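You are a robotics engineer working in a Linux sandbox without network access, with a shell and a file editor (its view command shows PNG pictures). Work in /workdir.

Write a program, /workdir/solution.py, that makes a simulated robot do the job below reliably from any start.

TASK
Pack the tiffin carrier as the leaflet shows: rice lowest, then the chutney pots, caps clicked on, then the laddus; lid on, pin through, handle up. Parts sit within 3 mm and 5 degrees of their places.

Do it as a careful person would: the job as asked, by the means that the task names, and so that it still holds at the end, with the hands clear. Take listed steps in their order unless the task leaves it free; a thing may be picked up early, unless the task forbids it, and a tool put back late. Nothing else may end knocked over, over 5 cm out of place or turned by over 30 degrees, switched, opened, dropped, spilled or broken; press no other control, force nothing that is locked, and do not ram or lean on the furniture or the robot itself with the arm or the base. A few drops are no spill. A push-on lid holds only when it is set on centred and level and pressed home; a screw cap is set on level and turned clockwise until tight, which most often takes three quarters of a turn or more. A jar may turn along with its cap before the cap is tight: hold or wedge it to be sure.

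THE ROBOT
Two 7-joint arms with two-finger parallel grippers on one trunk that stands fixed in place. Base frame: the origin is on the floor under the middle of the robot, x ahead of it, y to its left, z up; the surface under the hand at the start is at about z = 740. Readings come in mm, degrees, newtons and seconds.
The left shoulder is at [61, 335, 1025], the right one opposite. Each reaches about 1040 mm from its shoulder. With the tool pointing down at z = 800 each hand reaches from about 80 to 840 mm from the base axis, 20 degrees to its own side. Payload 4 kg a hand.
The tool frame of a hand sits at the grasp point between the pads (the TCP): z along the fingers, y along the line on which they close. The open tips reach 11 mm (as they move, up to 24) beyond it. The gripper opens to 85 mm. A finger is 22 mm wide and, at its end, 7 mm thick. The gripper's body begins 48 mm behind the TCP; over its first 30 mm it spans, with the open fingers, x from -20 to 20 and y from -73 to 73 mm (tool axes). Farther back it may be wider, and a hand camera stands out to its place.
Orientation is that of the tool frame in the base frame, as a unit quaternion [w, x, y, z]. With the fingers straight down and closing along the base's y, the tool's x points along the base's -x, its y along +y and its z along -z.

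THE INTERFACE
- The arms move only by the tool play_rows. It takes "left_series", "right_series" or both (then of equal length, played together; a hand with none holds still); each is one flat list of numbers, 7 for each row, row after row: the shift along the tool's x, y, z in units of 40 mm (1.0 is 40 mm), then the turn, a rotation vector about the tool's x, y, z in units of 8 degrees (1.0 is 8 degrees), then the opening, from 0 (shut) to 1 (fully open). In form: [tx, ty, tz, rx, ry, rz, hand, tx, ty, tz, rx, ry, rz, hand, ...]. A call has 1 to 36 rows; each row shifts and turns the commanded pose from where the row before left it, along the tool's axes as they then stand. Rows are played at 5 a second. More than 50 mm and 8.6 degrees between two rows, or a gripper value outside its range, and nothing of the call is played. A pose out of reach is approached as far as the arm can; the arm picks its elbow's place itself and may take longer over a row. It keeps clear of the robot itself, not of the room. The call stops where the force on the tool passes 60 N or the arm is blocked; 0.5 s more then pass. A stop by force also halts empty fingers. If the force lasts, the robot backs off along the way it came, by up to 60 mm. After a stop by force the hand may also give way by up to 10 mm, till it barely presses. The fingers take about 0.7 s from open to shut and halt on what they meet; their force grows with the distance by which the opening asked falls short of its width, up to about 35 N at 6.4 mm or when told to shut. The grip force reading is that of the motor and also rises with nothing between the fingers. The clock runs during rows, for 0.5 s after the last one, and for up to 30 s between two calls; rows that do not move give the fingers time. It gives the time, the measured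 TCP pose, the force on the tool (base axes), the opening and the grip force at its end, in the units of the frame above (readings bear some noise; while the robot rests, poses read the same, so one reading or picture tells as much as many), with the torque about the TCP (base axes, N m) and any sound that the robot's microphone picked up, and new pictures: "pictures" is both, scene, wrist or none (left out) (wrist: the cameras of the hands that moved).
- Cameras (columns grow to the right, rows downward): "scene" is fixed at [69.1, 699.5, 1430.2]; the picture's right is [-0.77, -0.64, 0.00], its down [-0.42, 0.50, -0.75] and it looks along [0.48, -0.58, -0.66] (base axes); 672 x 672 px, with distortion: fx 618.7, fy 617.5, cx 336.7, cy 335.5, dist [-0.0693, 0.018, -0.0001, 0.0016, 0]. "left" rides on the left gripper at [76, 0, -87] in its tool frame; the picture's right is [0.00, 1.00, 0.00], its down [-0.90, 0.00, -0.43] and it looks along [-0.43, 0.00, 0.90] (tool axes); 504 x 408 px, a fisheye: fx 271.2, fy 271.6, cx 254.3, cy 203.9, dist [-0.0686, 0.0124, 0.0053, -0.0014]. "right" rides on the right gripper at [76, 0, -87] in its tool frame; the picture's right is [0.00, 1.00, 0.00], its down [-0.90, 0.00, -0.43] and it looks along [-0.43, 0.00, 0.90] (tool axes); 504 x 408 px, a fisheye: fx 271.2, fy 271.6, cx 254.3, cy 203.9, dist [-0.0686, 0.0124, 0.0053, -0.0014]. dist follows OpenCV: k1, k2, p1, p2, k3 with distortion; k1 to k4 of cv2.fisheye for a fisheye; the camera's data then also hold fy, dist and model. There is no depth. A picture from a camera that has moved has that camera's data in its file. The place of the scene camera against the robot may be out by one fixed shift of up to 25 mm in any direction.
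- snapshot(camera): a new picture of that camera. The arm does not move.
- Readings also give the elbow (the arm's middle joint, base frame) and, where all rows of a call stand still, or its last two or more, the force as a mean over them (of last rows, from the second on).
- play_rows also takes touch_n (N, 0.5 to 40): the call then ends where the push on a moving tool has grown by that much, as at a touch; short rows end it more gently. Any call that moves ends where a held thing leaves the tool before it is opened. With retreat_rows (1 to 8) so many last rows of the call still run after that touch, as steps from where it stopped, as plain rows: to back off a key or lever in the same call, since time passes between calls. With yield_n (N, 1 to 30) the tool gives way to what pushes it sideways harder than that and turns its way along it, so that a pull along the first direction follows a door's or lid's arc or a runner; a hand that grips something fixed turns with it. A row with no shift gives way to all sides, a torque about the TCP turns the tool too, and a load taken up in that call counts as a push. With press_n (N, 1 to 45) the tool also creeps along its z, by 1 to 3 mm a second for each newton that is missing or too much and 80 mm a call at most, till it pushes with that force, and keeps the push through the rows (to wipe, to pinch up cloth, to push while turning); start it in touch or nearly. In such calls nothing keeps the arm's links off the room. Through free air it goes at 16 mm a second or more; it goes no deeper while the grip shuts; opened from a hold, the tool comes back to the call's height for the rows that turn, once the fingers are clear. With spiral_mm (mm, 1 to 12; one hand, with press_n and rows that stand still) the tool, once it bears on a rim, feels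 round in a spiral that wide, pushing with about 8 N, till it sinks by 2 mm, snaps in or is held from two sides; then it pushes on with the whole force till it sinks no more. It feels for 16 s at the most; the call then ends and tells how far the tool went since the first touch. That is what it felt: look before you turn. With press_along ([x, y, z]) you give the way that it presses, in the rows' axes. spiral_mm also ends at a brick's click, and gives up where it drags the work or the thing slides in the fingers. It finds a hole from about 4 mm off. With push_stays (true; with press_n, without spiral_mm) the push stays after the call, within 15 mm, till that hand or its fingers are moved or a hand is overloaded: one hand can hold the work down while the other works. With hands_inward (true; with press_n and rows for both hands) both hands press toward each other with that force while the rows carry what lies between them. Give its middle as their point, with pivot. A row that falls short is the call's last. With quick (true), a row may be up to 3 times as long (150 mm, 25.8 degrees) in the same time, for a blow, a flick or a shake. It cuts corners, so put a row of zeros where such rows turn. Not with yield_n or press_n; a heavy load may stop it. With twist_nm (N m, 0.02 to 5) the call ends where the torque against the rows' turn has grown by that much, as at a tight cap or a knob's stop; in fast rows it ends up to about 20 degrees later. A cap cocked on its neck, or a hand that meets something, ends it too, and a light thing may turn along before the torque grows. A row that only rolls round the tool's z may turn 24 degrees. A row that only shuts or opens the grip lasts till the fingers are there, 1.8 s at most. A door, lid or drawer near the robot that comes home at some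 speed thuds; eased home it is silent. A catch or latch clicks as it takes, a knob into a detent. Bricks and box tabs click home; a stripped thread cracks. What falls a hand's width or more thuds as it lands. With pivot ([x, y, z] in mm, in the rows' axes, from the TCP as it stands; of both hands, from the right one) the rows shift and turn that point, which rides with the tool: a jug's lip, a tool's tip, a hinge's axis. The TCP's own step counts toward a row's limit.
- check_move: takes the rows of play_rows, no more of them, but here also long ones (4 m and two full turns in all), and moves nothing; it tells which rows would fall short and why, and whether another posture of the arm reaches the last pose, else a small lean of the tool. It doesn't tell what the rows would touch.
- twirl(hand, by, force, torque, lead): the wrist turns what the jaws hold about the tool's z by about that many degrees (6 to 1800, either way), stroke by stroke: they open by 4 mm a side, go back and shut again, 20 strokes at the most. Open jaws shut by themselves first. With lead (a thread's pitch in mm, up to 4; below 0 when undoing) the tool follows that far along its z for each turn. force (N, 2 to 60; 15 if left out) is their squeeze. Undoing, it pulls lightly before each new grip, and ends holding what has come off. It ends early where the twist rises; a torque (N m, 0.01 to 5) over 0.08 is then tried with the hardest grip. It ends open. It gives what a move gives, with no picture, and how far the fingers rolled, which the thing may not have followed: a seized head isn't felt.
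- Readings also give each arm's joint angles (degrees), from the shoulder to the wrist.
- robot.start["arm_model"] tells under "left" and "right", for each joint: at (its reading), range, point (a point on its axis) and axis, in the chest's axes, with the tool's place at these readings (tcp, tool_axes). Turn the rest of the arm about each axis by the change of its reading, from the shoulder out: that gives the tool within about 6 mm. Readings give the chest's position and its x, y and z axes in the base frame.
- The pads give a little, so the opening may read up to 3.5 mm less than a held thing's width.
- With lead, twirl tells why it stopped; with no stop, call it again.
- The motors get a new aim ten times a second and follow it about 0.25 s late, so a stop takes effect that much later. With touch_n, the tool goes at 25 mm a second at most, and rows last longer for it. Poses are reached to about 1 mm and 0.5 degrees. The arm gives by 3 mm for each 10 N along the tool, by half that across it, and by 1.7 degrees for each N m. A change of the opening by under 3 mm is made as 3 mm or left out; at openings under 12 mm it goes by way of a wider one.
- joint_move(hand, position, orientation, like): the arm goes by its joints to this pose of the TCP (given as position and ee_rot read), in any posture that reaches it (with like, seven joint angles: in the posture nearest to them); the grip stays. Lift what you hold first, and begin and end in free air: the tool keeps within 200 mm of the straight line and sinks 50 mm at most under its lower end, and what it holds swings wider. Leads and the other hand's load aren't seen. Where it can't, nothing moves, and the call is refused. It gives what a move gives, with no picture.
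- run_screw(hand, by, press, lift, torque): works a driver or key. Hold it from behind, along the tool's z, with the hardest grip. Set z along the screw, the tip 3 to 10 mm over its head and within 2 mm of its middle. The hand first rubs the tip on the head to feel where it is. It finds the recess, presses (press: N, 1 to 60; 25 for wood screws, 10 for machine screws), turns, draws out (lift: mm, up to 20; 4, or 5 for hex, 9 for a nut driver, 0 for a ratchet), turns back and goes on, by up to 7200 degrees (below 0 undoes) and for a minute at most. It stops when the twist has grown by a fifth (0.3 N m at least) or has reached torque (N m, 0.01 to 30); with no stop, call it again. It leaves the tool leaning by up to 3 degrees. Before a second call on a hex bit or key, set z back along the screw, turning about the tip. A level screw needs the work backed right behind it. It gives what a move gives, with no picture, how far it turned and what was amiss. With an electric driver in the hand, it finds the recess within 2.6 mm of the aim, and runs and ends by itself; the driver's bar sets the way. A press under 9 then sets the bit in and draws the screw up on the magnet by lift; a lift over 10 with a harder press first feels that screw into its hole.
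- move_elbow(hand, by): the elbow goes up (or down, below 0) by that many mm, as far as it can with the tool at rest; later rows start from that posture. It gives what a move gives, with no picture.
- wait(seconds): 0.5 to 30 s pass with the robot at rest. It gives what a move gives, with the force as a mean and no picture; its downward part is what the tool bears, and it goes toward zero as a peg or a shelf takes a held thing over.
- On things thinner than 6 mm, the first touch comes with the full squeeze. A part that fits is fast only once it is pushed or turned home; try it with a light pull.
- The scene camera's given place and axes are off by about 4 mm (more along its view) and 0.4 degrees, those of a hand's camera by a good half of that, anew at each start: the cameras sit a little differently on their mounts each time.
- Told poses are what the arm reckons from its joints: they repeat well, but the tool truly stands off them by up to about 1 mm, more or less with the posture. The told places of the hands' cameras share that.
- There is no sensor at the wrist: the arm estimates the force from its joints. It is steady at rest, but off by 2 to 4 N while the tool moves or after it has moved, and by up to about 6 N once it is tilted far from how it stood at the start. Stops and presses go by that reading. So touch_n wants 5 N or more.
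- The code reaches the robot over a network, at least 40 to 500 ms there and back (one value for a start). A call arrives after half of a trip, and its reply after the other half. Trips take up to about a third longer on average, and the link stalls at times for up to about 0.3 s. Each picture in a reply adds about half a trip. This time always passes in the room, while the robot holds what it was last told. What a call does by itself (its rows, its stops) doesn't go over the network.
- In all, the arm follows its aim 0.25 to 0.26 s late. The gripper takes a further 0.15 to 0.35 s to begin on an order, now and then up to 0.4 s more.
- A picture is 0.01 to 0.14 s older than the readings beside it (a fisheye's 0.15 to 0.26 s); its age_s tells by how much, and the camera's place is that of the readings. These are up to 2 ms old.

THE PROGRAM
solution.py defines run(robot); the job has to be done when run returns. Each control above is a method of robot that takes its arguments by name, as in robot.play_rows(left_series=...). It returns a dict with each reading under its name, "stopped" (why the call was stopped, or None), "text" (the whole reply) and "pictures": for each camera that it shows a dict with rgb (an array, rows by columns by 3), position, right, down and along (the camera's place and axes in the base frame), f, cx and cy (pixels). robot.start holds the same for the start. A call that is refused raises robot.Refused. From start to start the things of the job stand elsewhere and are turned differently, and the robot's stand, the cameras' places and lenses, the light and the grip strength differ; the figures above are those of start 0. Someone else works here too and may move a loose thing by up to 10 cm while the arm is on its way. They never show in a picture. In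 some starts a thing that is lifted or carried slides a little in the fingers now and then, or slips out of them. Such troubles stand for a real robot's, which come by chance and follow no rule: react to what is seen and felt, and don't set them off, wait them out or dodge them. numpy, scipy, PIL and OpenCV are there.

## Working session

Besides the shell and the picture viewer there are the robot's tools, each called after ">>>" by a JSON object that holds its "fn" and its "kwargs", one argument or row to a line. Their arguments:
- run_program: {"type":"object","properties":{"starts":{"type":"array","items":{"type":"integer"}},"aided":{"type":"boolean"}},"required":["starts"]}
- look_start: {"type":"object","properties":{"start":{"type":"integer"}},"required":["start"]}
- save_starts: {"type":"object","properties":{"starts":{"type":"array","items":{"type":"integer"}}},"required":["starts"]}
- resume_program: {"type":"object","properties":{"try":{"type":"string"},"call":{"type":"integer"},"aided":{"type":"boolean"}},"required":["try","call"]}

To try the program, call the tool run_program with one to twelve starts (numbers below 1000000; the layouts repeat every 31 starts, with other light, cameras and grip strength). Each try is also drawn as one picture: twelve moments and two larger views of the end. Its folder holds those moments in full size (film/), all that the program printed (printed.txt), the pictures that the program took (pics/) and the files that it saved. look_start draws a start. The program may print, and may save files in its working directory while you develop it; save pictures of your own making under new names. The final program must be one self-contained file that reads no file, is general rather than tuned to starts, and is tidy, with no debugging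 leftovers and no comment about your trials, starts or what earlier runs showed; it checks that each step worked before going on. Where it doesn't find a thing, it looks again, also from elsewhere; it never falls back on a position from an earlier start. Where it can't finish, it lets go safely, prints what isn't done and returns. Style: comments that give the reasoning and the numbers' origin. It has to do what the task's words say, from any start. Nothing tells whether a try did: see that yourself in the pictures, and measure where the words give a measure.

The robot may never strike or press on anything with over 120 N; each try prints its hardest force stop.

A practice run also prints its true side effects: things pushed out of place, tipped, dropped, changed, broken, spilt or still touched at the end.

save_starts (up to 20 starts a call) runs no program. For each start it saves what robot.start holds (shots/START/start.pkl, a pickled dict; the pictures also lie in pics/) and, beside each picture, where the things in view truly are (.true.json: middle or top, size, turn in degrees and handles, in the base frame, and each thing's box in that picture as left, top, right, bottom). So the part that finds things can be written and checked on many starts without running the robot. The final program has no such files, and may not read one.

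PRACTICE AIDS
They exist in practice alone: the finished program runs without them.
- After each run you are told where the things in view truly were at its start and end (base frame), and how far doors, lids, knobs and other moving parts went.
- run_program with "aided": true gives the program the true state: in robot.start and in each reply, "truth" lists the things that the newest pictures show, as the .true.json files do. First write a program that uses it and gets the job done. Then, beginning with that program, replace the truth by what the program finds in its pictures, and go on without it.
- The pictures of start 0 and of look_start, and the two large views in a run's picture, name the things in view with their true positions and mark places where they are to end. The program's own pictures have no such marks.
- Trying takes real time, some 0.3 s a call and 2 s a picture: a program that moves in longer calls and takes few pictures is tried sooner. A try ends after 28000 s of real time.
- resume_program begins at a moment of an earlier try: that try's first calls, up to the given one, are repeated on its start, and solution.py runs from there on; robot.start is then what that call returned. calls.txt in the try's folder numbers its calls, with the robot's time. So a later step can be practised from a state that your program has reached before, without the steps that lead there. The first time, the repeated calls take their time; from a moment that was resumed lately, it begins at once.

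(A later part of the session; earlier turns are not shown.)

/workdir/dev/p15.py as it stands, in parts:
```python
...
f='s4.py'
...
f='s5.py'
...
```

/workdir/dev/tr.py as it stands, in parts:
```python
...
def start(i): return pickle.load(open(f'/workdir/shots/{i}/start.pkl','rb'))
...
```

```bash
cd /workdir/dev; cat s2.py; cat e28.py; cat ends.py; cat mp.py; cat pl.py
```

```text
# -------------------------------------------------------------------- arms

UPPER_ARM, FOREARM, WRIST_TO_TCP = 420.8, 314.3, 309.2  # from the arm model's joint points
ROW_MM, ROW_DEGREES, FULL_OPENING = 40.0, 8.0, 85.0     # units of play_rows
CRUISE = TABLE + 280  # here a held tier, 53 mm under the TCP, passes 20 mm over the frame


class Arm:
    """One arm, moved along straight legs with its elbow up."""

    def __init__(self, rig, name):
        self.rig, self.name = rig, name
        self.side = 1 if name == "left" else -1
        chest = np.array(rig.reading["chest position"], float)
        first, second = rig.reading["arm_model"][name]["point"][:2]
        self.shoulder = chest + at_height(first, second[2])
        self.opening = FULL_OPENING  # as commanded
        self.cruise = CRUISE         # the height at which it crosses the table
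        self.pivot = np.zeros(3)     # the point, in tool axes, that keeps to straight lines
        self.mount, self.mount_error = None, np.zeros(6)
        self.parking = self.station(40 * self.side, 400, 1130, -90 * self.side)

    def read(self, what):
        return self.rig.reading[f"{self.name}_{what}"]

    @property
    def pose(self):
        w, x, y, z = self.read("ee_rot")
        return Pose(self.read("position"), Rotation.from_quat([x, y, z, w]).as_matrix())

    @property
    def width(self):
        return float(self.read("grip_width"))

    def station(self, bearing, far, z, roll=0.0, lean=0.0):
        """A pose as seen from the shoulder; at a roll of 0 the camera is on the far side."""
        return Pose(at_height(self.shoulder + polar(far, bearing), z), pointing_down(bearing + 180 + roll, lean))

    def posture(self, pose):
        """The elbow-up posture for a pose."""
        to_wrist = pose.p - WRIST_TO_TCP * pose.R[:, 2] - self.shoulder
        far = np.linalg.norm(to_wrist)
        d = min(max(far, 150), UPPER_ARM + FOREARM - 1)
        pitch = np.arccos(to_wrist[2] / far) - np.arccos((UPPER_ARM ** 2 + d * d - FOREARM ** 2) / (2 * UPPER_ARM * d))
        upper = unit(flat(to_wrist)) * np.sin(pitch) + Z * np.cos(pitch)
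        fore = unit(to_wrist * d / far - UPPER_ARM * upper)
        return dict(far=far, bearing=heading(to_wrist), pitch=np.degrees(pitch), fore=fore,
                    elbow=angle_between(upper, fore), wrist=angle_between(fore, pose.R[:, 2]),
                    roll=-heading(fore @ pose.R))

    def reach(self, pose):
        """Margin, roughly in degrees, to a straight elbow and to the end of joint 6."""
        q = self.posture(pose)
        return min((722 - q["far"]) / 2, 110 - q["wrist"])

    def ease(self, pose):
        """Margin to all limits of the arm; a pose can be used from 0 up."""
        q = self.posture(pose)
        return min(self.reach(pose), (q["far"] - 300) / 2, q["wrist"] - 18,
                   156 - abs(q["roll"]), 80 - abs(self.side * q["bearing"] - 20))

    def drawn_in(self, pose):
        """The pose, drawn towards the shoulder as far as the arm's reach asks."""
        inward = unit(flat(self.shoulder - pose.p))
        for _ in range(12):
            margin = self.reach(pose)
            if margin > -0.2:
                break
            pose = pose.moved(inward * (0.5 - 2.2 * margin))
        return pose

    def balls(self, pose, width):
        """Hand, wrist joint and forearm at a pose, for `clearance`."""
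        wrist = pose.p - WRIST_TO_TCP * pose.R[:, 2]
        forearm = wrist - np.outer((0, 50, 100, 150), self.posture(pose)["fore"])
        return np.vstack([placed(pose, hand_balls(round(width))), np.column_stack([forearm, np.full(4, 55)])])

    def wound(self, pose):
        """The pose's yaw and tilt, the yaw counted so that joint 7 needn't cross its stop.

        The stop lies where the camera points back along the forearm.
        """
        q, (yaw, tilt) = self.posture(pose), yaw_and_tilt(pose.R)
        near = q["bearing"] + 180 - q["roll"]
        return np.array([near + wrap(yaw - near), *tilt])

    def legs(self, stops, step):
        """Poses through the stops, one for a row, with a gentle start and end of each leg.

        The tilt turns along with the yaw, which keeps a load level. Short
        steps turn slowly too: the wrist lags, and would cut a fast swing by 4 mm.
        """
        poses = []
        for a, b in zip(stops, stops[1:]):
            first, change = self.wound(a), self.wound(b) - self.wound(a)
            if abs(wrap(change[0])) < 10:
                change[0] = wrap(change[0])
            start, way = a.out(self.pivot), b.out(self.pivot) - a.out(self.pivot)
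            count = int(np.ceil(max(np.linalg.norm(way) / step, np.linalg.norm(change) / min(step / 2, 7.5), 1e-6)))
            for share in np.cumsum([0.5] + [1.0] * (count - 1) + [0.5]) / count:
                yaw, *tilt = first + share * change
                R = turn(Z, yaw) @ turn(tilt, 1) @ DOWN
                poses.append(Pose(start + share * way - R @ self.pivot, R))
        return poses

    def ascent(self, pose, slant=False, top=0.0):
        """Poses from this one up to a height, upright or slanting with the tool, drawn in to stay in reach."""
        back = slant * flat(pose.R[:, 2]) / pose.R[2, 2]
        rise = max((top or self.cruise) - pose.p[2], 0)
        heights = [h for h in (5, 15, *range(35, 300, 25)) if h < rise - 4] + [rise]
        return [pose] + [self.drawn_in(pose.moved(h * Z + max(h - 15, 0) * back)) for h in heights]

    def crossing(self, start, goal):
        return [self.drawn_in(p) for p in self.legs([start, goal], 36)[:-1]] + [goal]

    def play(self, poses, opening=None, still=0, **options):
        """Plays the poses, one a row. Returns whether that ended at a touch.

        Rows are counted from the measured pose, which takes out the arm's sag.
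        """
        if opening is not None:
            self.opening = float(np.clip(opening, 0, FULL_OPENING))
        poses = list(poses)
        poses += [poses[-1] if poses else self.pose] * still
        while poses:
            here, series = self.pose, []
            while poses and len(series) < 36 * 7:
                step = here.inverse() @ poses[0]
                row = np.concatenate([step.p / ROW_MM, turn_vector(step.R) / ROW_DEGREES])
                length = max(np.linalg.norm(row[:3]) / 1.2, np.linalg.norm(row[3:]) / 1.05)
                if length > 1:  # more than a row may take
                    row /= np.ceil(length)
                    here = here @ Pose(row[:3] * ROW_MM, turn(row[3:], ROW_DEGREES))
                else:
                    here = poses.pop(0)
                series += [*map(float, row), self.opening / FULL_OPENING]
            reply = self.rig.call("play_rows", **{f"{self.name}_series": series}, **options)
            if reply["stopped"] and "touch_n" in options and "as was asked" in reply["stopped"]:
                return True
            if reply["stopped"]:
                kind = Slip if "left the tool" in reply["stopped"] else Trouble
                raise kind(f"the {self.name} arm was {reply['stopped'].split(';')[0]}")
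            if "out of reach" in reply["text"] and difference(self.pose, here) > 3:
                raise OutOfReach(f"the {self.name} arm can't reach its goal")
        return False

    def move(self, *stops, step=40.0, **options):
        return self.play(self.legs([self.pose, *stops], step), **options)

    def feel(self, goal, step):
        """Moves until something is met, and returns whether it was.

        The force reading wanders by up to 4 N, so a touch must come twice at one place.
        """
        last = None
        while self.move(goal, step=step, touch_n=6, still=2):
            if last is not None and np.linalg.norm(self.pose.p - last) < 2:
                return True
            last = self.pose.p
        return False

    def travel(self, *stops, top=0.0, **options):
        """Rises, crosses to the first stop and goes on through the others.

        Two still rows end it, as a picture is up to 0.26 s older than its readings.
        """
        up = self.ascent(self.pose, top=top)
        self.play(up[1:] + self.crossing(up[-1], stops[0]) + list(stops[1:]), still=2, **options)
        # The arm spreads each roll over its joints, which swings the elbow aside; joint 3 shows how far.
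        _, pitch, swing = self.read("joint angles")[:3]
        if abs(swing) > 25 and pitch > 10:
            self.rig.call("move_elbow", hand=self.name, by=150)

    def grip(self, opening):
        """Sets the opening. A thing that is lost as the fingers close still lies between them, so they go on."""
        for _ in range(3):
            with suppress(Slip):
                self.play([], opening, still=3)
                break

    def park(self):
        """Rises from any posture and goes by the joints into the elbow-up one, beside the work."""
        up = self.ascent(self.pose, top=self.cruise + 40)
        near = at_height(self.shoulder + 400 * unit(flat(up[-1].p - self.shoulder)), 1110)
        with suppress(OutOfReach):  # in another posture the arm reaches less far, but it still rises
            self.play(up[1:] + self.legs([up[-1], Pose(near, pointing_down(yaw_and_tilt(up[-1].R)[0]))], 40))
        q = self.posture(self.parking)
        like = [-self.side * q["bearing"], q["pitch"], 0, q["elbow"], 0, q["wrist"], self.side * q["roll"]]
        x, y, z, w = Rotation.from_matrix(self.parking.R).as_quat()
        self.rig.call("joint_move", hand=self.name, position=[float(v) for v in self.parking.p],
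                      orientation=[float(v) for v in (w, x, y, z)], like=[float(v) for v in like])

    def viewpoint(self, point, R, z=0.0):
        """The pose that has the camera above the point, as far as the arm reaches."""
        return self.drawn_in(Pose(at_height(point - R @ self.mount, z or self.cruise), R))

    def look(self):
        picture = self.rig.call("snapshot", camera=self.name)["pictures"][self.name]
        if self.mount is None:
            self.mount = self.pose.into(picture["position"])
        return View(picture, self.pose, self.width, self.mount, self.mount_error)


class Rig:
    """The robot and its latest readings."""

    def __init__(self, robot):
        self.robot, self.reading = robot, dict(robot.start)
        self.arms = (Arm(self, "right"), Arm(self, "left"))
        self.clicks = 0  # heard so far

    def call(self, control, **arguments):
        try:
            reply = getattr(self.robot, control)(**arguments)
        except self.robot.Refused as refusal:
            raise Trouble(f"{control} was refused: {refusal}") from None
        self.reading.update(reply)
        self.clicks += "snap" in reply["text"]
        return reply


# lid set down off its middle on purpose
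_E=[np.zeros(3)]
_pk=Carry.pack
def _pack(self,fitting,pot=None):
    aim=self.aim
    if self.thing.shape=='lid': self.aim=aim+_E[0]; _w('LIDYAW',fitting.place.yaw)
    try: _pk(self,fitting,pot)
    finally: self.aim=aim
Carry.pack=_pack
def unpack(j):
    c=j.packed[13]; arm=j.use(c.arm); frame=j.scene.frame
    start=(frame.pose@c.grasp.moved(c.seen)).lifted_to(TABLE+c.aim[2]+c.hold.tool.p[2])
    arm.travel(arm.drawn_in(start.lifted_to(CRUISE)),opening=c.hold.release)
    arm.move(start.moved(53*Z)); c.lower([start]); c.squeeze(); c.first=arm.look(); c.in_hand=c.taken; c.slid=0
    j.book(c,False); j.scene.loose.append(c.thing); c.number=None; j.carry=c
    c.rise(); c.leave(c.source)
def run(robot):
    j=Job(robot); errs=[(0,0),(0,4.5),(0,-4.5),(3.5,0),(0,0)]
    for arm in j.arms: arm.park()
    for k in range(8):
        try:
            j.put_down(); j.take_stock(j.survey()); j.prepare()
            for n in (0,1,8):
                if n not in j.packed: j.step(n)
            while errs:
                if 13 in j.packed: unpack(j)
                e=errs.pop(0); _E[0]=np.array([*e,0.]); _w('ERR',e); n0=_N[0]
                j.step(13); print(e,_R[13],_N[0]-n0)
            break
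        except Trouble as e: print(e)
    j.use(None)
import sys,glob,re,numpy as np,cv2
rows=[]
for run in sorted(glob.glob(f'/workdir/runs/{sys.argv[1]}_start*')):
    fs=sorted((f for f in glob.glob(run+'/pics/*.png') if 'scene' not in f),key=lambda f:int(re.findall(r'(\d+)_[a-z]+\.png',f)[0]))
    a=cv2.imread(fs[-1])[20:380,72:432]; film=cv2.imread(run+'/film.png'); b=cv2.resize(film[600:1000,120:520],(360,360))
    a=a.copy(); cv2.putText(a,run.split('start')[-1],(5,20),0,0.7,(0,0,255),2); rows.append(np.vstack([a,b]))
m=np.hstack(rows); cv2.imwrite('/workdir/v/m.png',cv2.resize(m,None,fx=0.75,fy=0.75,interpolation=cv2.INTER_AREA))
import sys,glob,numpy as np,cv2
run=sys.argv[1]; ims=[]
for n in sys.argv[2:]:
    f=[f for f in glob.glob(f'/workdir/runs/{run}/pics/{int(n):03d}_*.png') if 'scene' not in f][0]
    im=cv2.imread(f); cv2.putText(im,n,(5,20),0,0.7,(0,0,255),2); ims.append(im)
while len(ims)%3: ims.append(0*ims[0])
cv2.imwrite('/workdir/v/m.png',np.vstack([np.hstack(ims[i:i+3]) for i in range(0,len(ims),3)]))
import json,glob,re,sys,numpy as np
run=sys.argv[1]; a,b=(int(sys.argv[2]),int(sys.argv[3])) if len(sys.argv)>2 else (0,9999)
fs=sorted((f for f in glob.glob(f'/workdir/runs/{run}/pics/*.json') if 'scene' not in f),key=lambda f:int(re.findall(r'(\d+)_[a-z]+\.json',f)[0]))
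rows=[(int(re.findall(r'(\d+)_[a-z]+\.json',f)[0]),f.split('_')[-1][0],np.round(json.load(open(f))['position']).astype(int)) for f in fs]
if len(sys.argv)>2: print(' | '.join(f'{n}{h} {p[0]},{p[1]},{p[2]}' for n,h,p in rows if a<=n<=b))
else:
    last=-99
    for i,(n,h,p) in enumerate(rows):
        if h=='l' and p[2]>1140 and p[1]>450 and n-last>25: print('survey at',n,'after',[r[0] for r in rows[max(i-6,0):i]]); last=n
```

```bash
cd /workdir/runs/052_start1360; ls; cat printed.txt | tail -30; tail -40 calls.txt | cut -c1-220
```

```text
calls.txt
film
film.png
pics
printed.txt
solution.py
the tier is no longer where it was
the right arm was stopped in row 8 (right hand): the held thing left the tool
the left arm was stopped in row 6 (left hand): the held thing left the tool
the right arm was stopped in row 6 (right hand): the held thing left the tool
740 1758.7 s play_rows
741 1760.5 s play_rows
742 1760.5 s snapshot
743 1763.4 s play_rows
744 1763.5 s snapshot
745 1765.1 s play_rows
746 1769.9 s play_rows
747 1770.0 s snapshot
748 1774.4 s play_rows
749 1777.4 s play_rows
750 1779.2 s play_rows
751 1779.3 s snapshot
752 1782.1 s play_rows
753 1782.2 s snapshot
754 1784.5 s play_rows
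755 1784.5 s snapshot
756 1790.0 s play_rows
757 1790.1 s snapshot
758 1792.9 s play_rows
759 1793.0 s snapshot
760 1795.2 s play_rows
761 1795.3 s snapshot
762 1797.2 s play_rows
763 1798.8 s play_rows
764 1800.3 s play_rows
765 1804.9 s play_rows
766 1805.0 s snapshot
767 1807.6 s play_rows
768 1807.7 s snapshot
769 1813.6 s play_rows
770 1816.2 s play_rows
771 1817.9 s play_rows
772 1825.7 s play_rows
773 1827.7 s play_rows
774 1829.3 s play_rows
775 1830.6 s play_rows
776 1834.8 s play_rows
777 1834.9 s snapshot
778 1837.4 s play_rows
779 1844.2 s joint_move
```

```bash
cd /workdir/dev; python3 pl.py 052_start1360 780 860; python3 mp.py 052_start1360 825 827 837; python3 - <<'E'
import cv2,numpy as np
a=cv2.imread('/workdir/v/m.png'); f=cv2.imread('/workdir/runs/052_start1360/film.png'); print(a.shape,f.shape)
E
```

```text
781r 608,-331,806 | 783r 608,-331,806 | 786r 569,-117,1086 | 792r 552,-517,983 | 794r 551,-498,984 | 797r 569,-116,1086 | 801r 553,-506,982 | 803r 552,-488,982 | 806r 571,-105,1084 | 810r 548,-494,984 | 812r 550,-475,984 | 814r 549,-465,984 | 816r 556,-348,984 | 818r 558,-329,984 | 820r 559,-320,985 | 825r 570,-94,1128 | 827r 571,-94,1194 | 837r 570,-94,1194
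(408, 1512, 3) (1000, 1280, 3)
```

View /workdir/v/m.png

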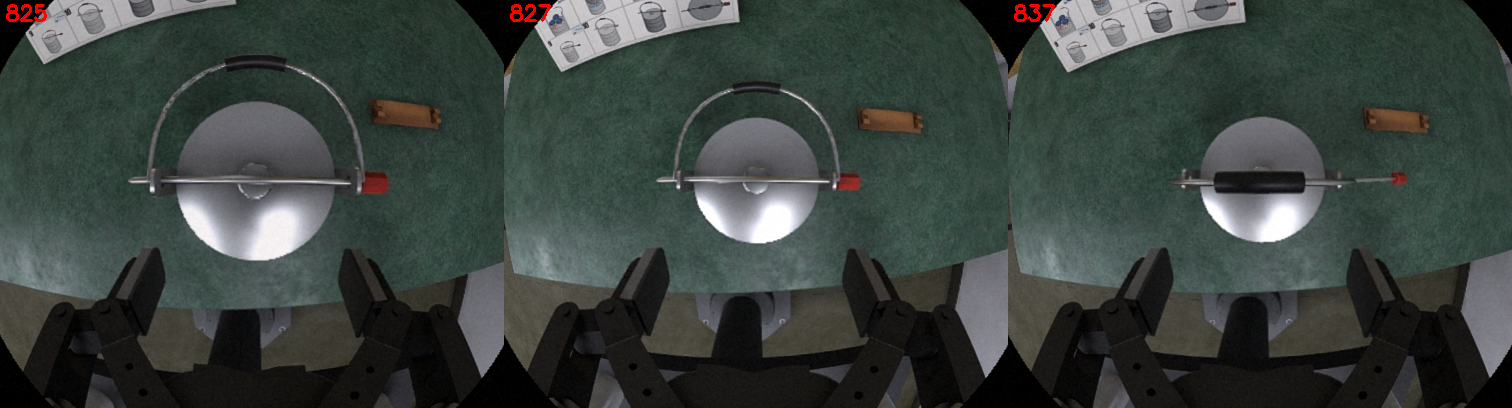

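View /workdir/runs/052_start1360/film.png

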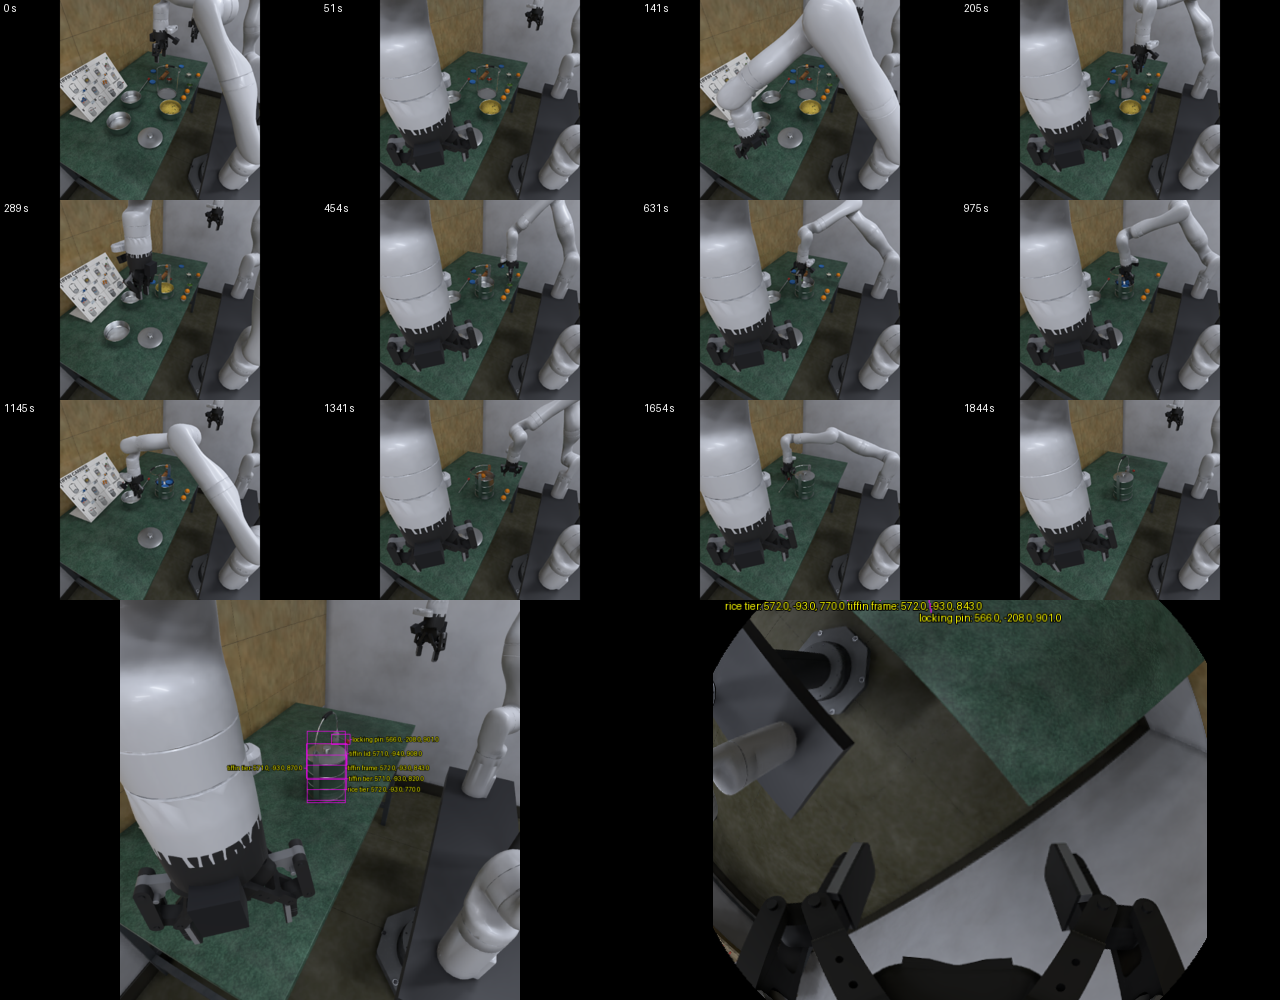

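```bash
cd /workdir; cat > solution.py <<'E'
def run(robot):
    print({k: v for k, v in robot.start.items() if k.startswith("right_") and "joint" not in k})
    robot.snapshot(camera="right")
    robot.snapshot(camera="scene")
E
```

```text
(no output)
```

>>> {"fn": "resume_program", "kwargs": {
  "try": "052_start1360",
  "call": 776
}}

```text
start 1360: the program ran to its end; ended at 1835 s after 2 calls; force stops 0; side effects: none; picture: runs/053_start1360/film.png
truly, at the start (base frame, mm): tiffin frame middle [548.0, -117.0, 843.0], turned -172.0 degrees; rice tier middle [454.0, 57.0, 767.0], turned -90.0 degrees; tiffin tier middle [735.0, 76.0, 767.0], turned -107.0 degrees; tiffin tier middle [679.0, 286.0, 767.0], turned -115.0 degrees; chutney pot middle [419.0, -270.0, 755.0], turned 159.0 degrees; chutney pot middle [597.0, -279.0, 755.0], turned 145.0 degrees; chutney pot middle [471.0, -426.0, 755.0], turned -82.0 degrees; laddu middle [416.0, -104.0, 759.0], turned 34.0 degrees; laddu middle [415.0, -191.0, 759.0], turned -68.0 degrees; laddu middle [395.0, -461.0, 759.0], turned 64.0 degrees; laddu middle [710.0, -496.0, 759.0], turned -168.0 degrees; tiffin lid middle [480.0, 283.0, 755.0], turned -97.0 degrees; locking pin middle [760.0, -141.0, 746.0], turned -84.0 degrees; blue pot cap middle [720.0, -210.0, 745.0], turned 111.0 degrees; blue pot cap middle [590.0, -581.0, 745.0], turned 158.0 degrees; blue pot cap middle [797.0, -376.0, 745.0], turned -97.0 degrees
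truly, at the end (base frame, mm): tiffin frame middle [572.0, -93.0, 843.0], turned -93.0 degrees; rice tier middle [572.0, -93.0, 770.0], turned -159.0 degrees; tiffin tier middle [571.0, -93.0, 870.0], turned -81.0 degrees; tiffin tier middle [571.0, -93.0, 820.0], turned 17.0 degrees; chutney pot middle [607.0, -94.0, 814.0], turned -38.0 degrees; chutney pot middle [555.0, -61.0, 814.0], turned 142.0 degrees; chutney pot middle [550.0, -125.0, 814.0], turned -85.0 degrees; laddu middle [542.0, -120.0, 868.0], turned 121.0 degrees; laddu middle [545.0, -65.0, 868.0], turned 132.0 degrees; laddu middle [600.0, -67.0, 868.0], turned 38.0 degrees; laddu middle [598.0, -123.0, 868.0], turned -132.0 degrees; tiffin lid middle [571.0, -94.0, 908.0], turned 153.0 degrees; locking pin middle [566.0, -208.0, 901.0], turned -90.0 degrees; blue pot cap middle [550.0, -125.0, 827.0], turned -12.0 degrees; blue pot cap middle [607.0, -94.0, 827.0], turned -1.0 degrees; blue pot cap middle [555.0, -61.0, 827.0], turned 39.0 degrees
{'right_position': [529.3, -90.9, 1085.7], 'right_ee_rot': [0.003, 0.985, -0.026, 0.173], 'right_force': [0.6, 1.0, 2.9], 'right_mean force': [0.8, 0.87, 2.88], 'right_torque': [-0.13, 0.16, -0.07], 'right_grip_width': 85.2, 'right_finger_force': 0.1, 'right_elbow': [165.9, -259.1, 1425.9]}
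```

```bash
cd /workdir; cat solution.py; ls runs | tail -3; ls runs/053_start1360/pics
```

```text
def run(robot):
    print({k: v for k, v in robot.start.items() if k.startswith("right_") and "joint" not in k})
    robot.snapshot(camera="right")
    robot.snapshot(camera="scene")
052_start1487
052_start1498
053_start1360
838_right.json
838_right.png
839_scene.json
839_scene.png
```

>>> {"fn": "resume_program", "kwargs": {
  "try": "052_start1360",
  "call": 771
}}

```text
start 1360: the program ran to its end; ended at 1818 s after 2 calls; force stops 0; side effects: tiffin handle is still touched; picture: runs/054_start1360/film.png
truly, at the start (base frame, mm): tiffin frame middle [548.0, -117.0, 843.0], turned -172.0 degrees; rice tier middle [454.0, 57.0, 767.0], turned -90.0 degrees; tiffin tier middle [735.0, 76.0, 767.0], turned -107.0 degrees; tiffin tier middle [679.0, 286.0, 767.0], turned -115.0 degrees; chutney pot middle [419.0, -270.0, 755.0], turned 159.0 degrees; chutney pot middle [597.0, -279.0, 755.0], turned 145.0 degrees; chutney pot middle [471.0, -426.0, 755.0], turned -82.0 degrees; laddu middle [416.0, -104.0, 759.0], turned 34.0 degrees; laddu middle [415.0, -191.0, 759.0], turned -68.0 degrees; laddu middle [395.0, -461.0, 759.0], turned 64.0 degrees; laddu middle [710.0, -496.0, 759.0], turned -168.0 degrees; tiffin lid middle [480.0, 283.0, 755.0], turned -97.0 degrees; locking pin middle [760.0, -141.0, 746.0], turned -84.0 degrees; blue pot cap middle [720.0, -210.0, 745.0], turned 111.0 degrees; blue pot cap middle [590.0, -581.0, 745.0], turned 158.0 degrees; blue pot cap middle [797.0, -376.0, 745.0], turned -97.0 degrees
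truly, at the end (base frame, mm): tiffin frame middle [571.0, -94.0, 843.0], turned -93.0 degrees; rice tier middle [571.0, -94.0, 771.0], turned -159.0 degrees; tiffin tier middle [571.0, -93.0, 870.0], turned -81.0 degrees; tiffin tier middle [571.0, -93.0, 820.0], turned 17.0 degrees; chutney pot middle [607.0, -95.0, 814.0], turned -38.0 degrees; chutney pot middle [554.0, -62.0, 814.0], turned 143.0 degrees; chutney pot middle [550.0, -125.0, 814.0], turned -85.0 degrees; laddu middle [541.0, -121.0, 868.0], turned 121.0 degrees; laddu middle [544.0, -65.0, 868.0], turned 132.0 degrees; laddu middle [600.0, -67.0, 868.0], turned 38.0 degrees; laddu middle [598.0, -124.0, 868.0], turned -132.0 degrees; tiffin lid middle [571.0, -94.0, 908.0], turned 153.0 degrees; locking pin middle [571.0, -96.0, 927.0], turned -93.0 degrees; blue pot cap middle [550.0, -125.0, 827.0], turned -12.0 degrees; blue pot cap middle [607.0, -95.0, 827.0], turned -1.0 degrees; blue pot cap middle [554.0, -62.0, 827.0], turned 39.0 degrees
{'right_position': [668.2, -99.9, 938.7], 'right_ee_rot': [0.001, 0.727, 0.687, -0.002], 'right_force': [0.7, 0.9, 3.1], 'right_mean force': [0.54, 0.88, 3.29], 'right_torque': [-0.03, 0.0, 0.1], 'right_grip_width': 14.4, 'right_finger_force': 19.0, 'right_elbow': [386.9, -237.1, 1272.9]}
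```

>>> {"fn": "resume_program", "kwargs": {
  "try": "052_start1360",
  "call": 772
}}

```text
start 1360: the program ran to its end; ended at 1826 s after 2 calls; force stops 0; side effects: tiffin handle is still touched; picture: runs/055_start1360/film.png
truly, at the start (base frame, mm): tiffin frame middle [548.0, -117.0, 843.0], turned -172.0 degrees; rice tier middle [454.0, 57.0, 767.0], turned -90.0 degrees; tiffin tier middle [735.0, 76.0, 767.0], turned -107.0 degrees; tiffin tier middle [679.0, 286.0, 767.0], turned -115.0 degrees; chutney pot middle [419.0, -270.0, 755.0], turned 159.0 degrees; chutney pot middle [597.0, -279.0, 755.0], turned 145.0 degrees; chutney pot middle [471.0, -426.0, 755.0], turned -82.0 degrees; laddu middle [416.0, -104.0, 759.0], turned 34.0 degrees; laddu middle [415.0, -191.0, 759.0], turned -68.0 degrees; laddu middle [395.0, -461.0, 759.0], turned 64.0 degrees; laddu middle [710.0, -496.0, 759.0], turned -168.0 degrees; tiffin lid middle [480.0, 283.0, 755.0], turned -97.0 degrees; locking pin middle [760.0, -141.0, 746.0], turned -84.0 degrees; blue pot cap middle [720.0, -210.0, 745.0], turned 111.0 degrees; blue pot cap middle [590.0, -581.0, 745.0], turned 158.0 degrees; blue pot cap middle [797.0, -376.0, 745.0], turned -97.0 degrees
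truly, at the end (base frame, mm): tiffin frame middle [572.0, -94.0, 844.0], turned -92.0 degrees; rice tier middle [573.0, -94.0, 771.0], turned -159.0 degrees; tiffin tier middle [572.0, -93.0, 871.0], turned -80.0 degrees; tiffin tier middle [572.0, -93.0, 821.0], turned 18.0 degrees; tiffin lid middle [572.0, -94.0, 908.0], turned 154.0 degrees; locking pin middle [573.0, -95.0, 927.0], turned -93.0 degrees; tiffin handle middle [589.0, -95.0, 1023.0], turned to -11.2 degrees (shut -100.0, open 0.0); pin rest middle [673.0, -350.0, 752.0], turned -90.0 degrees
truly, parts that move: tiffin handle turns from -100 (shut) to 0 (open) degrees: -100 at the start, -100 to -11.2 on the way, -11.2 at the end
{'right_position': [591.6, -95.9, 1052.8], 'right_ee_rot': [0.004, 0.724, 0.69, 0.002], 'right_force': [-0.1, -0.5, -2.1], 'right_torque': [-0.11, -0.09, 0.08], 'right_grip_width': 13.2, 'right_finger_force': 15.8, 'right_elbow': [315.8, -251.1, 1349.0]}
```

>>> {"fn": "resume_program", "kwargs": {
  "try": "052_start1360",
  "call": 773
}}

```text
start 1360: the program ran to its end; ended at 1828 s after 2 calls; force stops 0; side effects: tiffin handle is still touched; picture: runs/056_start1360/film.png
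truly, at the start (base frame, mm): tiffin frame middle [548.0, -117.0, 843.0], turned -172.0 degrees; rice tier middle [454.0, 57.0, 767.0], turned -90.0 degrees; tiffin tier middle [735.0, 76.0, 767.0], turned -107.0 degrees; tiffin tier middle [679.0, 286.0, 767.0], turned -115.0 degrees; chutney pot middle [419.0, -270.0, 755.0], turned 159.0 degrees; chutney pot middle [597.0, -279.0, 755.0], turned 145.0 degrees; chutney pot middle [471.0, -426.0, 755.0], turned -82.0 degrees; laddu middle [416.0, -104.0, 759.0], turned 34.0 degrees; laddu middle [415.0, -191.0, 759.0], turned -68.0 degrees; laddu middle [395.0, -461.0, 759.0], turned 64.0 degrees; laddu middle [710.0, -496.0, 759.0], turned -168.0 degrees; tiffin lid middle [480.0, 283.0, 755.0], turned -97.0 degrees; locking pin middle [760.0, -141.0, 746.0], turned -84.0 degrees; blue pot cap middle [720.0, -210.0, 745.0], turned 111.0 degrees; blue pot cap middle [590.0, -581.0, 745.0], turned 158.0 degrees; blue pot cap middle [797.0, -376.0, 745.0], turned -97.0 degrees
truly, at the end (base frame, mm): tiffin frame middle [572.0, -93.0, 843.0], turned -93.0 degrees; rice tier middle [572.0, -93.0, 771.0], turned -159.0 degrees; tiffin tier middle [571.0, -93.0, 870.0], turned -81.0 degrees; tiffin tier middle [571.0, -93.0, 820.0], turned 17.0 degrees; tiffin lid middle [571.0, -94.0, 908.0], turned 153.0 degrees; locking pin middle [566.0, -208.0, 901.0], turned -90.0 degrees; tiffin handle middle [571.0, -93.0, 1025.0], turned to 0.7 degrees (shut -100.0, open 0.0); pin rest middle [673.0, -350.0, 752.0], turned -90.0 degrees
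truly, parts that move: tiffin handle turns from -100 (shut) to 0 (open) degrees: -100 at the start, -100 to 0.7 on the way, 0.7 at the end
{'right_position': [570.3, -93.8, 1056.1], 'right_ee_rot': [-0.001, 0.726, 0.688, 0.0], 'right_force': [0.6, 0.8, -0.6], 'right_mean force': [1.01, 0.89, -0.82], 'right_torque': [-0.37, 0.0, 0.0], 'right_grip_width': 12.8, 'right_finger_force': 17.7, 'right_elbow': [300.9, -256.1, 1361.9]}
```

```bash
cd /workdir; cat > solution.py <<'E'
import numpy as np
from scipy.spatial.transform import Rotation
def run(robot):
    r = robot.start
    goal = np.array([570.3, -93.8, 1056.1]); p0 = np.array(r["right_position"])
    w, x, y, z = r["right_ee_rot"]; R = Rotation.from_quat([x, y, z, w]).as_matrix()
    def show(tag):
        s = robot.snapshot(camera="right"); t = robot.snapshot(camera="scene")
        for th in t.get("truth", []):
            if "pin" in str(th.get("name", th)) and "rest" not in str(th.get("name", th)) or "handle" in str(th.get("name", "")):
                print(tag, {k: v for k, v in th.items() if k != "box"})
    show("start")
    for k in range(5):
        d = (goal - p0) / 5 @ R / 40
        r = robot.play_rows(right_series=[*map(float, d), 0, 0, 0, 11.5 / 85])
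        print(k, r["right_position"], r["right_force"], r["text"][:0])
        show(k)
E
```

```text
(no output)
```

>>> {"fn": "resume_program", "kwargs": {
  "try": "052_start1360",
  "call": 772,
  "aided": true
}}

```text
start 1360: the program ran to its end; ended at 1831 s after 17 calls; force stops 0; side effects: tiffin handle is still touched; picture: runs/057_start1360/film.png
truly, at the start (base frame, mm): tiffin frame middle [548.0, -117.0, 843.0], turned -172.0 degrees; rice tier middle [454.0, 57.0, 767.0], turned -90.0 degrees; tiffin tier middle [735.0, 76.0, 767.0], turned -107.0 degrees; tiffin tier middle [679.0, 286.0, 767.0], turned -115.0 degrees; chutney pot middle [419.0, -270.0, 755.0], turned 159.0 degrees; chutney pot middle [597.0, -279.0, 755.0], turned 145.0 degrees; chutney pot middle [471.0, -426.0, 755.0], turned -82.0 degrees; laddu middle [416.0, -104.0, 759.0], turned 34.0 degrees; laddu middle [415.0, -191.0, 759.0], turned -68.0 degrees; laddu middle [395.0, -461.0, 759.0], turned 64.0 degrees; laddu middle [710.0, -496.0, 759.0], turned -168.0 degrees; tiffin lid middle [480.0, 283.0, 755.0], turned -97.0 degrees; locking pin middle [760.0, -141.0, 746.0], turned -84.0 degrees; blue pot cap middle [720.0, -210.0, 745.0], turned 111.0 degrees; blue pot cap middle [590.0, -581.0, 745.0], turned 158.0 degrees; blue pot cap middle [797.0, -376.0, 745.0], turned -97.0 degrees
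truly, at the end (base frame, mm): tiffin frame middle [571.0, -94.0, 844.0], turned -93.0 degrees; rice tier middle [572.0, -94.0, 771.0], turned -159.0 degrees; tiffin tier middle [571.0, -93.0, 871.0], turned -81.0 degrees; tiffin tier middle [571.0, -93.0, 821.0], turned 17.0 degrees; tiffin lid middle [571.0, -93.0, 908.0], turned 153.0 degrees; locking pin middle [572.0, -95.0, 928.0], turned -93.0 degrees; tiffin handle middle [570.0, -93.0, 1025.0], turned to 0.4 degrees (shut -100.0, open 0.0); pin rest middle [673.0, -350.0, 752.0], turned -90.0 degrees
truly, parts that move: tiffin handle turns from -100 (shut) to 0 (open) degrees: -100 at the start, -100 to 0.4 on the way, 0.4 at the end
start {'name': 'locking pin', 'centre': [573.0, -96.0, 927.0], 'size': [208.0, 17.0, 17.0], 'yaw': -92.0, 'tilt': 0, 'foot_top_z': [919.0, 936.0]}
start {'name': 'tiffin handle', 'centre': [589.0, -95.0, 1023.0], 'handles': [[592.0, -95.0, 1038.0]], 'moves': 'turns', 'axis': [-0.03, -1.0, 0.0], 'pivot': [573.0, -94.0, 940.0], 'now': -11.3, 'shut_open': [-100.0, 0.0]}
0 [587.3, -95.3, 1054.1] [0.2, -0.8, -0.6] 
0 {'name': 'locking pin', 'centre': [573.0, -95.0, 927.0], 'size': [208.0, 17.0, 17.0], 'yaw': -93.0, 'tilt': 0, 'foot_top_z': [919.0, 936.0]}
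0 {'name': 'tiffin handle', 'centre': [585.0, -94.0, 1024.0], 'handles': [[587.0, -94.0, 1039.0]], 'moves': 'turns', 'axis': [-0.04, -1.0, 0.0], 'pivot': [572.0, -94.0, 940.0], 'now': -8.9, 'shut_open': [-100.0, 0.0]}
1 [582.6, -94.3, 1055.0] [0.3, -1.5, -2.5] 
1 {'name': 'locking pin', 'centre': [572.0, -95.0, 928.0], 'size': [208.0, 17.0, 17.0], 'yaw': -93.0, 'tilt': 0, 'foot_top_z': [919.0, 936.0]}
1 {'name': 'tiffin handle', 'centre': [581.0, -94.0, 1024.0], 'handles': [[583.0, -94.0, 1040.0]], 'moves': 'turns', 'axis': [-0.04, -1.0, 0.0], 'pivot': [572.0, -93.0, 940.0], 'now': -6.6, 'shut_open': [-100.0, 0.0]}
2 [578.9, -94.7, 1055.4] [0.3, -1.0, -0.9] 
2 {'name': 'locking pin', 'centre': [572.0, -95.0, 928.0], 'size': [208.0, 17.0, 17.0], 'yaw': -93.0, 'tilt': 0, 'foot_top_z': [919.0, 936.0]}
2 {'name': 'tiffin handle', 'centre': [578.0, -93.0, 1025.0], 'handles': [[579.0, -93.0, 1040.0]], 'moves': 'turns', 'axis': [-0.04, -1.0, 0.0], 'pivot': [572.0, -93.0, 940.0], 'now': -4.4, 'shut_open': [-100.0, 0.0]}
3 [574.8, -94.0, 1056.0] [0.4, -0.7, -1.0] 
3 {'name': 'locking pin', 'centre': [572.0, -95.0, 928.0], 'size': [208.0, 17.0, 17.0], 'yaw': -93.0, 'tilt': 0, 'foot_top_z': [919.0, 936.0]}
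3 {'name': 'tiffin handle', 'centre': [575.0, -93.0, 1025.0], 'handles': [[575.0, -93.0, 1040.0]], 'moves': 'turns', 'axis': [-0.04, -1.0, 0.0], 'pivot': [571.0, -93.0, 940.0], 'now': -2.2, 'shut_open': [-100.0, 0.0]}
4 [570.1, -93.8, 1056.4] [0.7, 0.3, -1.9] 
4 {'name': 'locking pin', 'centre': [572.0, -95.0, 928.0], 'size': [208.0, 17.0, 17.0], 'yaw': -93.0, 'tilt': 0, 'foot_top_z': [919.0, 937.0]}
4 {'name': 'tiffin handle', 'centre': [570.0, -93.0, 1025.0], 'handles': [[570.0, -93.0, 1040.0]], 'moves': 'turns', 'axis': [-0.05, -1.0, 0.0], 'pivot': [571.0, -93.0, 940.0], 'now': 0.4, 'shut_open': [-100.0, 0.0]}
```

```bash
cd /workdir; cp dev/final_p30.py solution.py; cd dev; sed -n 1,208p s1.py | grep -n "def clearance" -A28; sed -n 1,40p s1.py; grep -n "def level_grid" -A8 s1.py
```

```text
191:def clearance(balls, obstacles):
192-    """The least gap, up to 20, between balls and obstacles.
193-
194-    An obstacle is made of upright posts: rows of x, y, the top's height and a radius.
195-    """
196-    least, low = 20.0, balls[:, 2] - balls[:, 3]
197-    for posts in obstacles:
198-        middle = posts[:, :2].mean(0)
199-        extent = (np.linalg.norm(posts[:, :2] - middle, axis=1) + posts[:, 3]).max() + least
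200-        near = balls[(low < posts[:, 2].max() + least)
201-                     & (np.linalg.norm(balls[:, :2] - middle, axis=1) - balls[:, 3] < extent)]
202-        if len(near):
203-            side, over = cdist(near[:, :2], posts[:, :2]) - posts[:, 3], near[:, 2:3] - posts[:, 2]
204-            gaps = np.where((side > 0) & (over > 0), np.sqrt(side * side + over * over), np.maximum(side, over))
205-            least = min(least, (gaps - near[:, 3:]).min())
206-    return float(least)
207-
208-
"""Packs the tiffin carrier in the leaflet's order.

Lengths are in mm, angles in degrees. "Frame axes" have their origin on the
table under the middle of the carrier's frame, x through the two uprights and
y towards the side on which the handle lies folded.
"""
from collections import Counter, namedtuple
from contextlib import suppress
from copy import copy
from functools import cached_property, lru_cache, partial
from itertools import chain, combinations, islice, product

import cv2
import numpy as np
from scipy.ndimage import gaussian_filter1d
from scipy.optimize import least_squares
from scipy.spatial.distance import cdist
from scipy.spatial.transform import Rotation

TABLE = 740.0
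X, Y, Z = np.eye(3)


class Trouble(Exception):
    """A step could not be done."""


class Slip(Trouble):
    """A held thing has left the fingers."""


class OutOfReach(Trouble):
    """The arm has gone as far as it can, which is short of its goal."""


# ---------------------------------------------------------------- geometry

def unit(v):
    v = np.asarray(v, float)
    return v / (np.linalg.norm(v, axis=-1, keepdims=True) + 1e-12)
```

```bash
cd /workdir/dev; sed -n 1,215p s3.py; cat ed.py; cat mk2.sh
```

```text
# ----------------------------------------------------------------- cameras

# Colours as log(R/G) and log(B/G), less those of the table's green; measured on the things.
COLOURS = dict(table=(0, 0), grey=(0.29, 0.11), blue=(-0.4, 0.6), green=(-0.13, -0.6), rice=(0.4, -0.63),
               orange=(0.8, -1.2), red=(1.2, -0.2), wood=(0.68, -0.3))


class View:
    """A picture from a hand's fisheye camera, with the tool's pose and opening."""

    def __init__(self, picture, tool, width, mount, mount_error):
        self.rgb, self.tool, self.width = np.asarray(picture["rgb"]), tool, width
        u, _, vt = np.linalg.svd(np.array([picture[k] for k in ("right", "down", "along")], float).T)
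        # The camera's place is counted from the tool's, so that what is seen fits the arm's readings.
        self.told = Pose(tool.out(mount), u @ vt)
        self.focal = np.array([picture["f"], picture["fy"]], float)
        self.centre = np.array([picture["cx"], picture["cy"]], float)
        self.k = np.array(picture["dist"], float)
        self.edge_maps = {}
        self.correct(mount_error)

    def correct(self, error):
        """Puts the camera off its told pose by a shift and a turn in its own axes."""
        self.camera = self.told @ Pose(error[:3], turn(error[3:], 1))

    def lens(self, t2):
        k = self.k
        return 1 + t2 * (k[0] + t2 * (k[1] + t2 * (k[2] + t2 * k[3])))

    def project(self, points):
        q = self.camera.into(points)
        r = np.hypot(q[..., 0], q[..., 1]) + 1e-9
        t = np.minimum(np.arctan2(r, q[..., 2]), 1.5)
        return q[..., :2] * (t * self.lens(t * t) / r)[..., None] * self.focal + self.centre

    def hit(self, pixels, z):
        """Where the pixels' rays meet the level z."""
        d = (np.asarray(pixels, float) - self.centre) / self.focal
        t = bent = np.linalg.norm(d, axis=-1) + 1e-12
        for _ in range(8):
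            t = bent / self.lens(t * t)
        rays = np.concatenate([d * (np.sin(t) / bent)[..., None], np.cos(t)[..., None]], -1) @ self.camera.R.T
        return self.camera.p + rays * ((z - self.camera.p[2]) / np.minimum(rays[..., 2], -1e-3))[..., None]

    def blank(self, mask, points):
        """Clears the mask where the convex body with these corners is seen."""
        cv2.fillConvexPoly(mask, cv2.convexHull(np.int32(np.round(self.project(points)))), 0)

    @cached_property
    def shown(self):
        """1 where the picture shows the room, 0 on the hand and outside the lens's circle."""
        rows, columns = self.rgb.shape[:2]
        v, u = np.mgrid[:rows, :columns]
        mask = np.float32(np.hypot(u - columns / 2, v - rows / 2) < 0.545 * columns)
        mask[int(0.86 * rows):] = 0  # the palm
        mask[:2] = mask[:, :2] = mask[:, -2:] = 0
        corners = np.array(list(product((-1, 1), repeat=3)))
        for block in hand_blocks(round(self.width)):
            points = block[0] + corners @ block[1:]
            if points[:, 2].max() > -47:
                self.blank(mask, self.tool.out(points))
        return cv2.erode(mask, np.ones((3, 3)))

    def without(self, points):
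        """The view with the convex body with these corners left out."""
        view = copy(self)
        view.shown, view.edge_maps = self.shown.copy(), {}
        self.blank(view.shown, points)
        return view

    @cached_property
    def tones(self):
        """Per pixel log(R/G), log(B/G) and log(G), less those of the table's green.

        Taking the table as the zero removes the light's and the camera's cast.
        """
        logs = np.log(cv2.GaussianBlur(self.rgb.astype(np.float32), (0, 0), 0.6) + 6)
        tones = np.dstack([logs[..., 0] - logs[..., 1], logs[..., 2] - logs[..., 1], logs[..., 1]])
        sample = tones[(self.shown > 0) & (tones[..., 2] > 3.3)][::5]
        zero = np.array([-0.33, -0.19, 4.3])  # the table under white light
        for radius in (0.2, 0.12, 0.08, 0.08):
            near = sample[np.hypot(*(sample[:, :2] - zero[:2]).T) < radius]
            if len(near) > 200:
                zero = np.median(near, 0)
        return (tones - zero).astype(np.float32)

    @cached_property
    def shares(self):
        """For each colour, how surely (0 to 1) each pixel has it rather than another."""
        odds = {name: np.exp(-np.minimum(self.off(name) ** 2, 2) / 0.04) for name in COLOURS}
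        total = sum(odds.values())
        return {name: value / total for name, value in odds.items()}

    def off(self, colour):
        u, v = COLOURS[colour]
        return np.hypot(self.tones[..., 0] - u, self.tones[..., 1] - v)

    def edges(self, colour, blur):
        """Per pixel the edge's strength (up to 1) and doubled direction, as a vector.

        Doubling makes dark-to-light and light-to-dark alike, as mirroring
        steel needs, and lets a pattern's edges cancel. With a colour, only
        the borders of that colour count.
        """
        if (colour, blur) not in self.edge_maps:
            if blur:
                field = cv2.GaussianBlur(self.edges(colour, 0), (0, 0), blur) * np.hypot(1, blur / 1.3)
            else:
                image = self.tones
                if colour:
                    tint = np.float32(COLOURS[colour])
                    image = np.clip(image[..., :2] @ tint / (0.6 * tint @ tint), 0, 1) * 1.5
                dx, dy = (np.atleast_3d(cv2.Scharr(image, -1, *order, scale=1 / 32)) for order in ((1, 0), (0, 1)))
                field = np.dstack([(dx * dx - dy * dy).sum(2), 2 * (dx * dy).sum(2)])
                size = np.linalg.norm(field, axis=2) ** 0.5 + 1e-6
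                field *= (self.shown / size / (size + 0.2))[..., None]  # the table's mottling stays under 0.05
            self.edge_maps[colour, blur] = np.float32(field)
        return self.edge_maps[colour, blur]

    def sample(self, image, points):
        return values(image, self.project(points))


def values(image, pixels):
    """The image's values at an array of pixels; 0 outside."""
    shape = pixels.shape[:-1]
    found = cv2.remap(image, np.float32(pixels).reshape(-1, shape[-1], 2), None, cv2.INTER_LINEAR)
    return found.reshape(shape + image.shape[2:])


def level_grid(low, high, step, z):
    """Points of a level rectangle, indexed [x, y]."""
    xs, ys = (np.arange(low[i], high[i] + step / 2, step) for i in (0, 1))
    return np.stack(np.broadcast_arrays(xs[:, None], ys[None, :], z), -1)


def vertex(before, at, after):
    """Where the parabola through three samples peaks, from the middle one."""
    return np.clip(0.5 * (before - after) / np.minimum(before - 2 * at + after, -1e-9), -1, 1)


def calibrate(views):
    """Finds how a hand's camera sits off its told pose, and corrects the views.

    The table's mottling must lie at the same place from every side, so
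    patches of it are matched between the views. Returns None if too few match.
    """
    step, half, reach = 1.25, 16, 9
    middle = np.mean([v.tool.p for v in views], 0)
    grid = level_grid(middle - 300, middle + 300, step, TABLE)
    maps = []
    for v in views:
        tones = v.sample(v.tones, grid)
        plain = (np.hypot(tones[..., 0], tones[..., 1]) < 0.17) & (v.sample(v.shown, grid) > 0.99)
        grain = cv2.GaussianBlur(tones[..., 2], (0, 0), 0.9) - cv2.GaussianBlur(tones[..., 2], (0, 0), 4)
        maps.append((grain, cv2.blur(np.float32(plain), (2 * half + 9,) * 2) > 0.99))
    pairs, wide = [], half + reach
    for a, b in combinations(range(len(views)), 2):
        spots, shifted = [], []
        for i, j in product(range(wide, len(grid) - wide - 1, half), repeat=2):
            if not (maps[a][1][i, j] and maps[b][1][i, j]):
                continue
            fit = cv2.matchTemplate(maps[b][0][i - wide:i + wide + 1, j - wide:j + wide + 1],
                                    maps[a][0][i - half:i + half + 1, j - half:j + half + 1], cv2.TM_CCOEFF_NORMED)
            k, m = np.unravel_index(fit.argmax(), fit.shape)
            if fit[k, m] > 0.45 and 0 < k < 2 * reach and 0 < m < 2 * reach:
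                shift = np.array([k + vertex(*fit[k - 1:k + 2, m]), m + vertex(*fit[k, m - 1:m + 2]), reach]) - reach
                spots.append(grid[i, j])
                shifted.append(grid[i, j] + step * shift)
        if len(spots) >= 8:
            pairs.append([(views[n], views[n].project(p)) for n, p in ((a, spots), (b, shifted))])
    if len(pairs) < 3:
        return None

    def misfit(x):
        for v in views:
            v.correct(x[:6])
        gaps = []
        for pair in pairs:
            # The arm's own errors make the table seem to slope a little: x[6:], in mm per m.
            ends = [v.hit(px, TABLE + (v.hit(px, TABLE) - middle)[:, :2] @ x[6:] / 1000) for v, px in pair]
            # Gaps count in proportion to the cameras' height, or a lower camera would always fit better.
            height = np.mean([v.camera.p[2] for v, _ in pair]) - TABLE
            gaps.append((ends[0] - ends[1])[:, :2].ravel() * 350 / height * min(1, 5 / len(ends[0]) ** 0.5))
        # The mounts are out by some 2 mm and 0.25 degrees; that settles what the table leaves open.
        return np.concatenate([*gaps, x[:3] / 2, x[3:6] / 0.25, x[6:] / 1.5])

    fit = least_squares(misfit, np.zeros(8), loss="soft_l1", f_scale=0.4, bounds=(-8, 8))
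    misfit(fit.x)
    return fit.x[:6]


# ---------------------------------------------------------------- outlines

def edge(points, tangents, rounding=0.0, wall=0.0):
    """An outline's rows: point, tangent, radius of the rounding about it, height of a wall under it."""
    return np.column_stack([points, tangents, np.full((len(points), 2), (rounding, wall))])


def ring(radius, z, count, **shape):
    around = np.arange(count) * 360 / count
    return edge(polar(radius, around, z), polar(1, around + 90), **shape)


def rod(points, radius):
    along = unit(np.gradient(points, axis=0))
    return np.vstack([edge(points, along, radius), edge(points, -along, radius)])


def contour(outline, pose, camera):
    """The outline's points as seen from the camera's place, and their tangents."""
    points, tangents = pose.out(outline[:, :3]), outline[:, 3:6] @ pose.R.T
    rays = points - camera
    outward = unit(np.cross(rays, tangents))
    radius, wall = outline[:, 6:7], outline[:, 7:8]
def sub(f,a,b,n=1):
    s=open(f).read(); assert s.count(a)>=1,(f,a); assert n==0 or s.count(a)==n,(f,a,s.count(a)); open(f,'w').write(s.replace(a,b))
def between(f,a,b,new):
    s=open(f).read(); i=s.index(a); j=s.index(b,i); open(f,'w').write(s[:i]+new+s[j:])
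#!/bin/bash
cd /workdir/dev; cat "$@" > /workdir/solution.py
```

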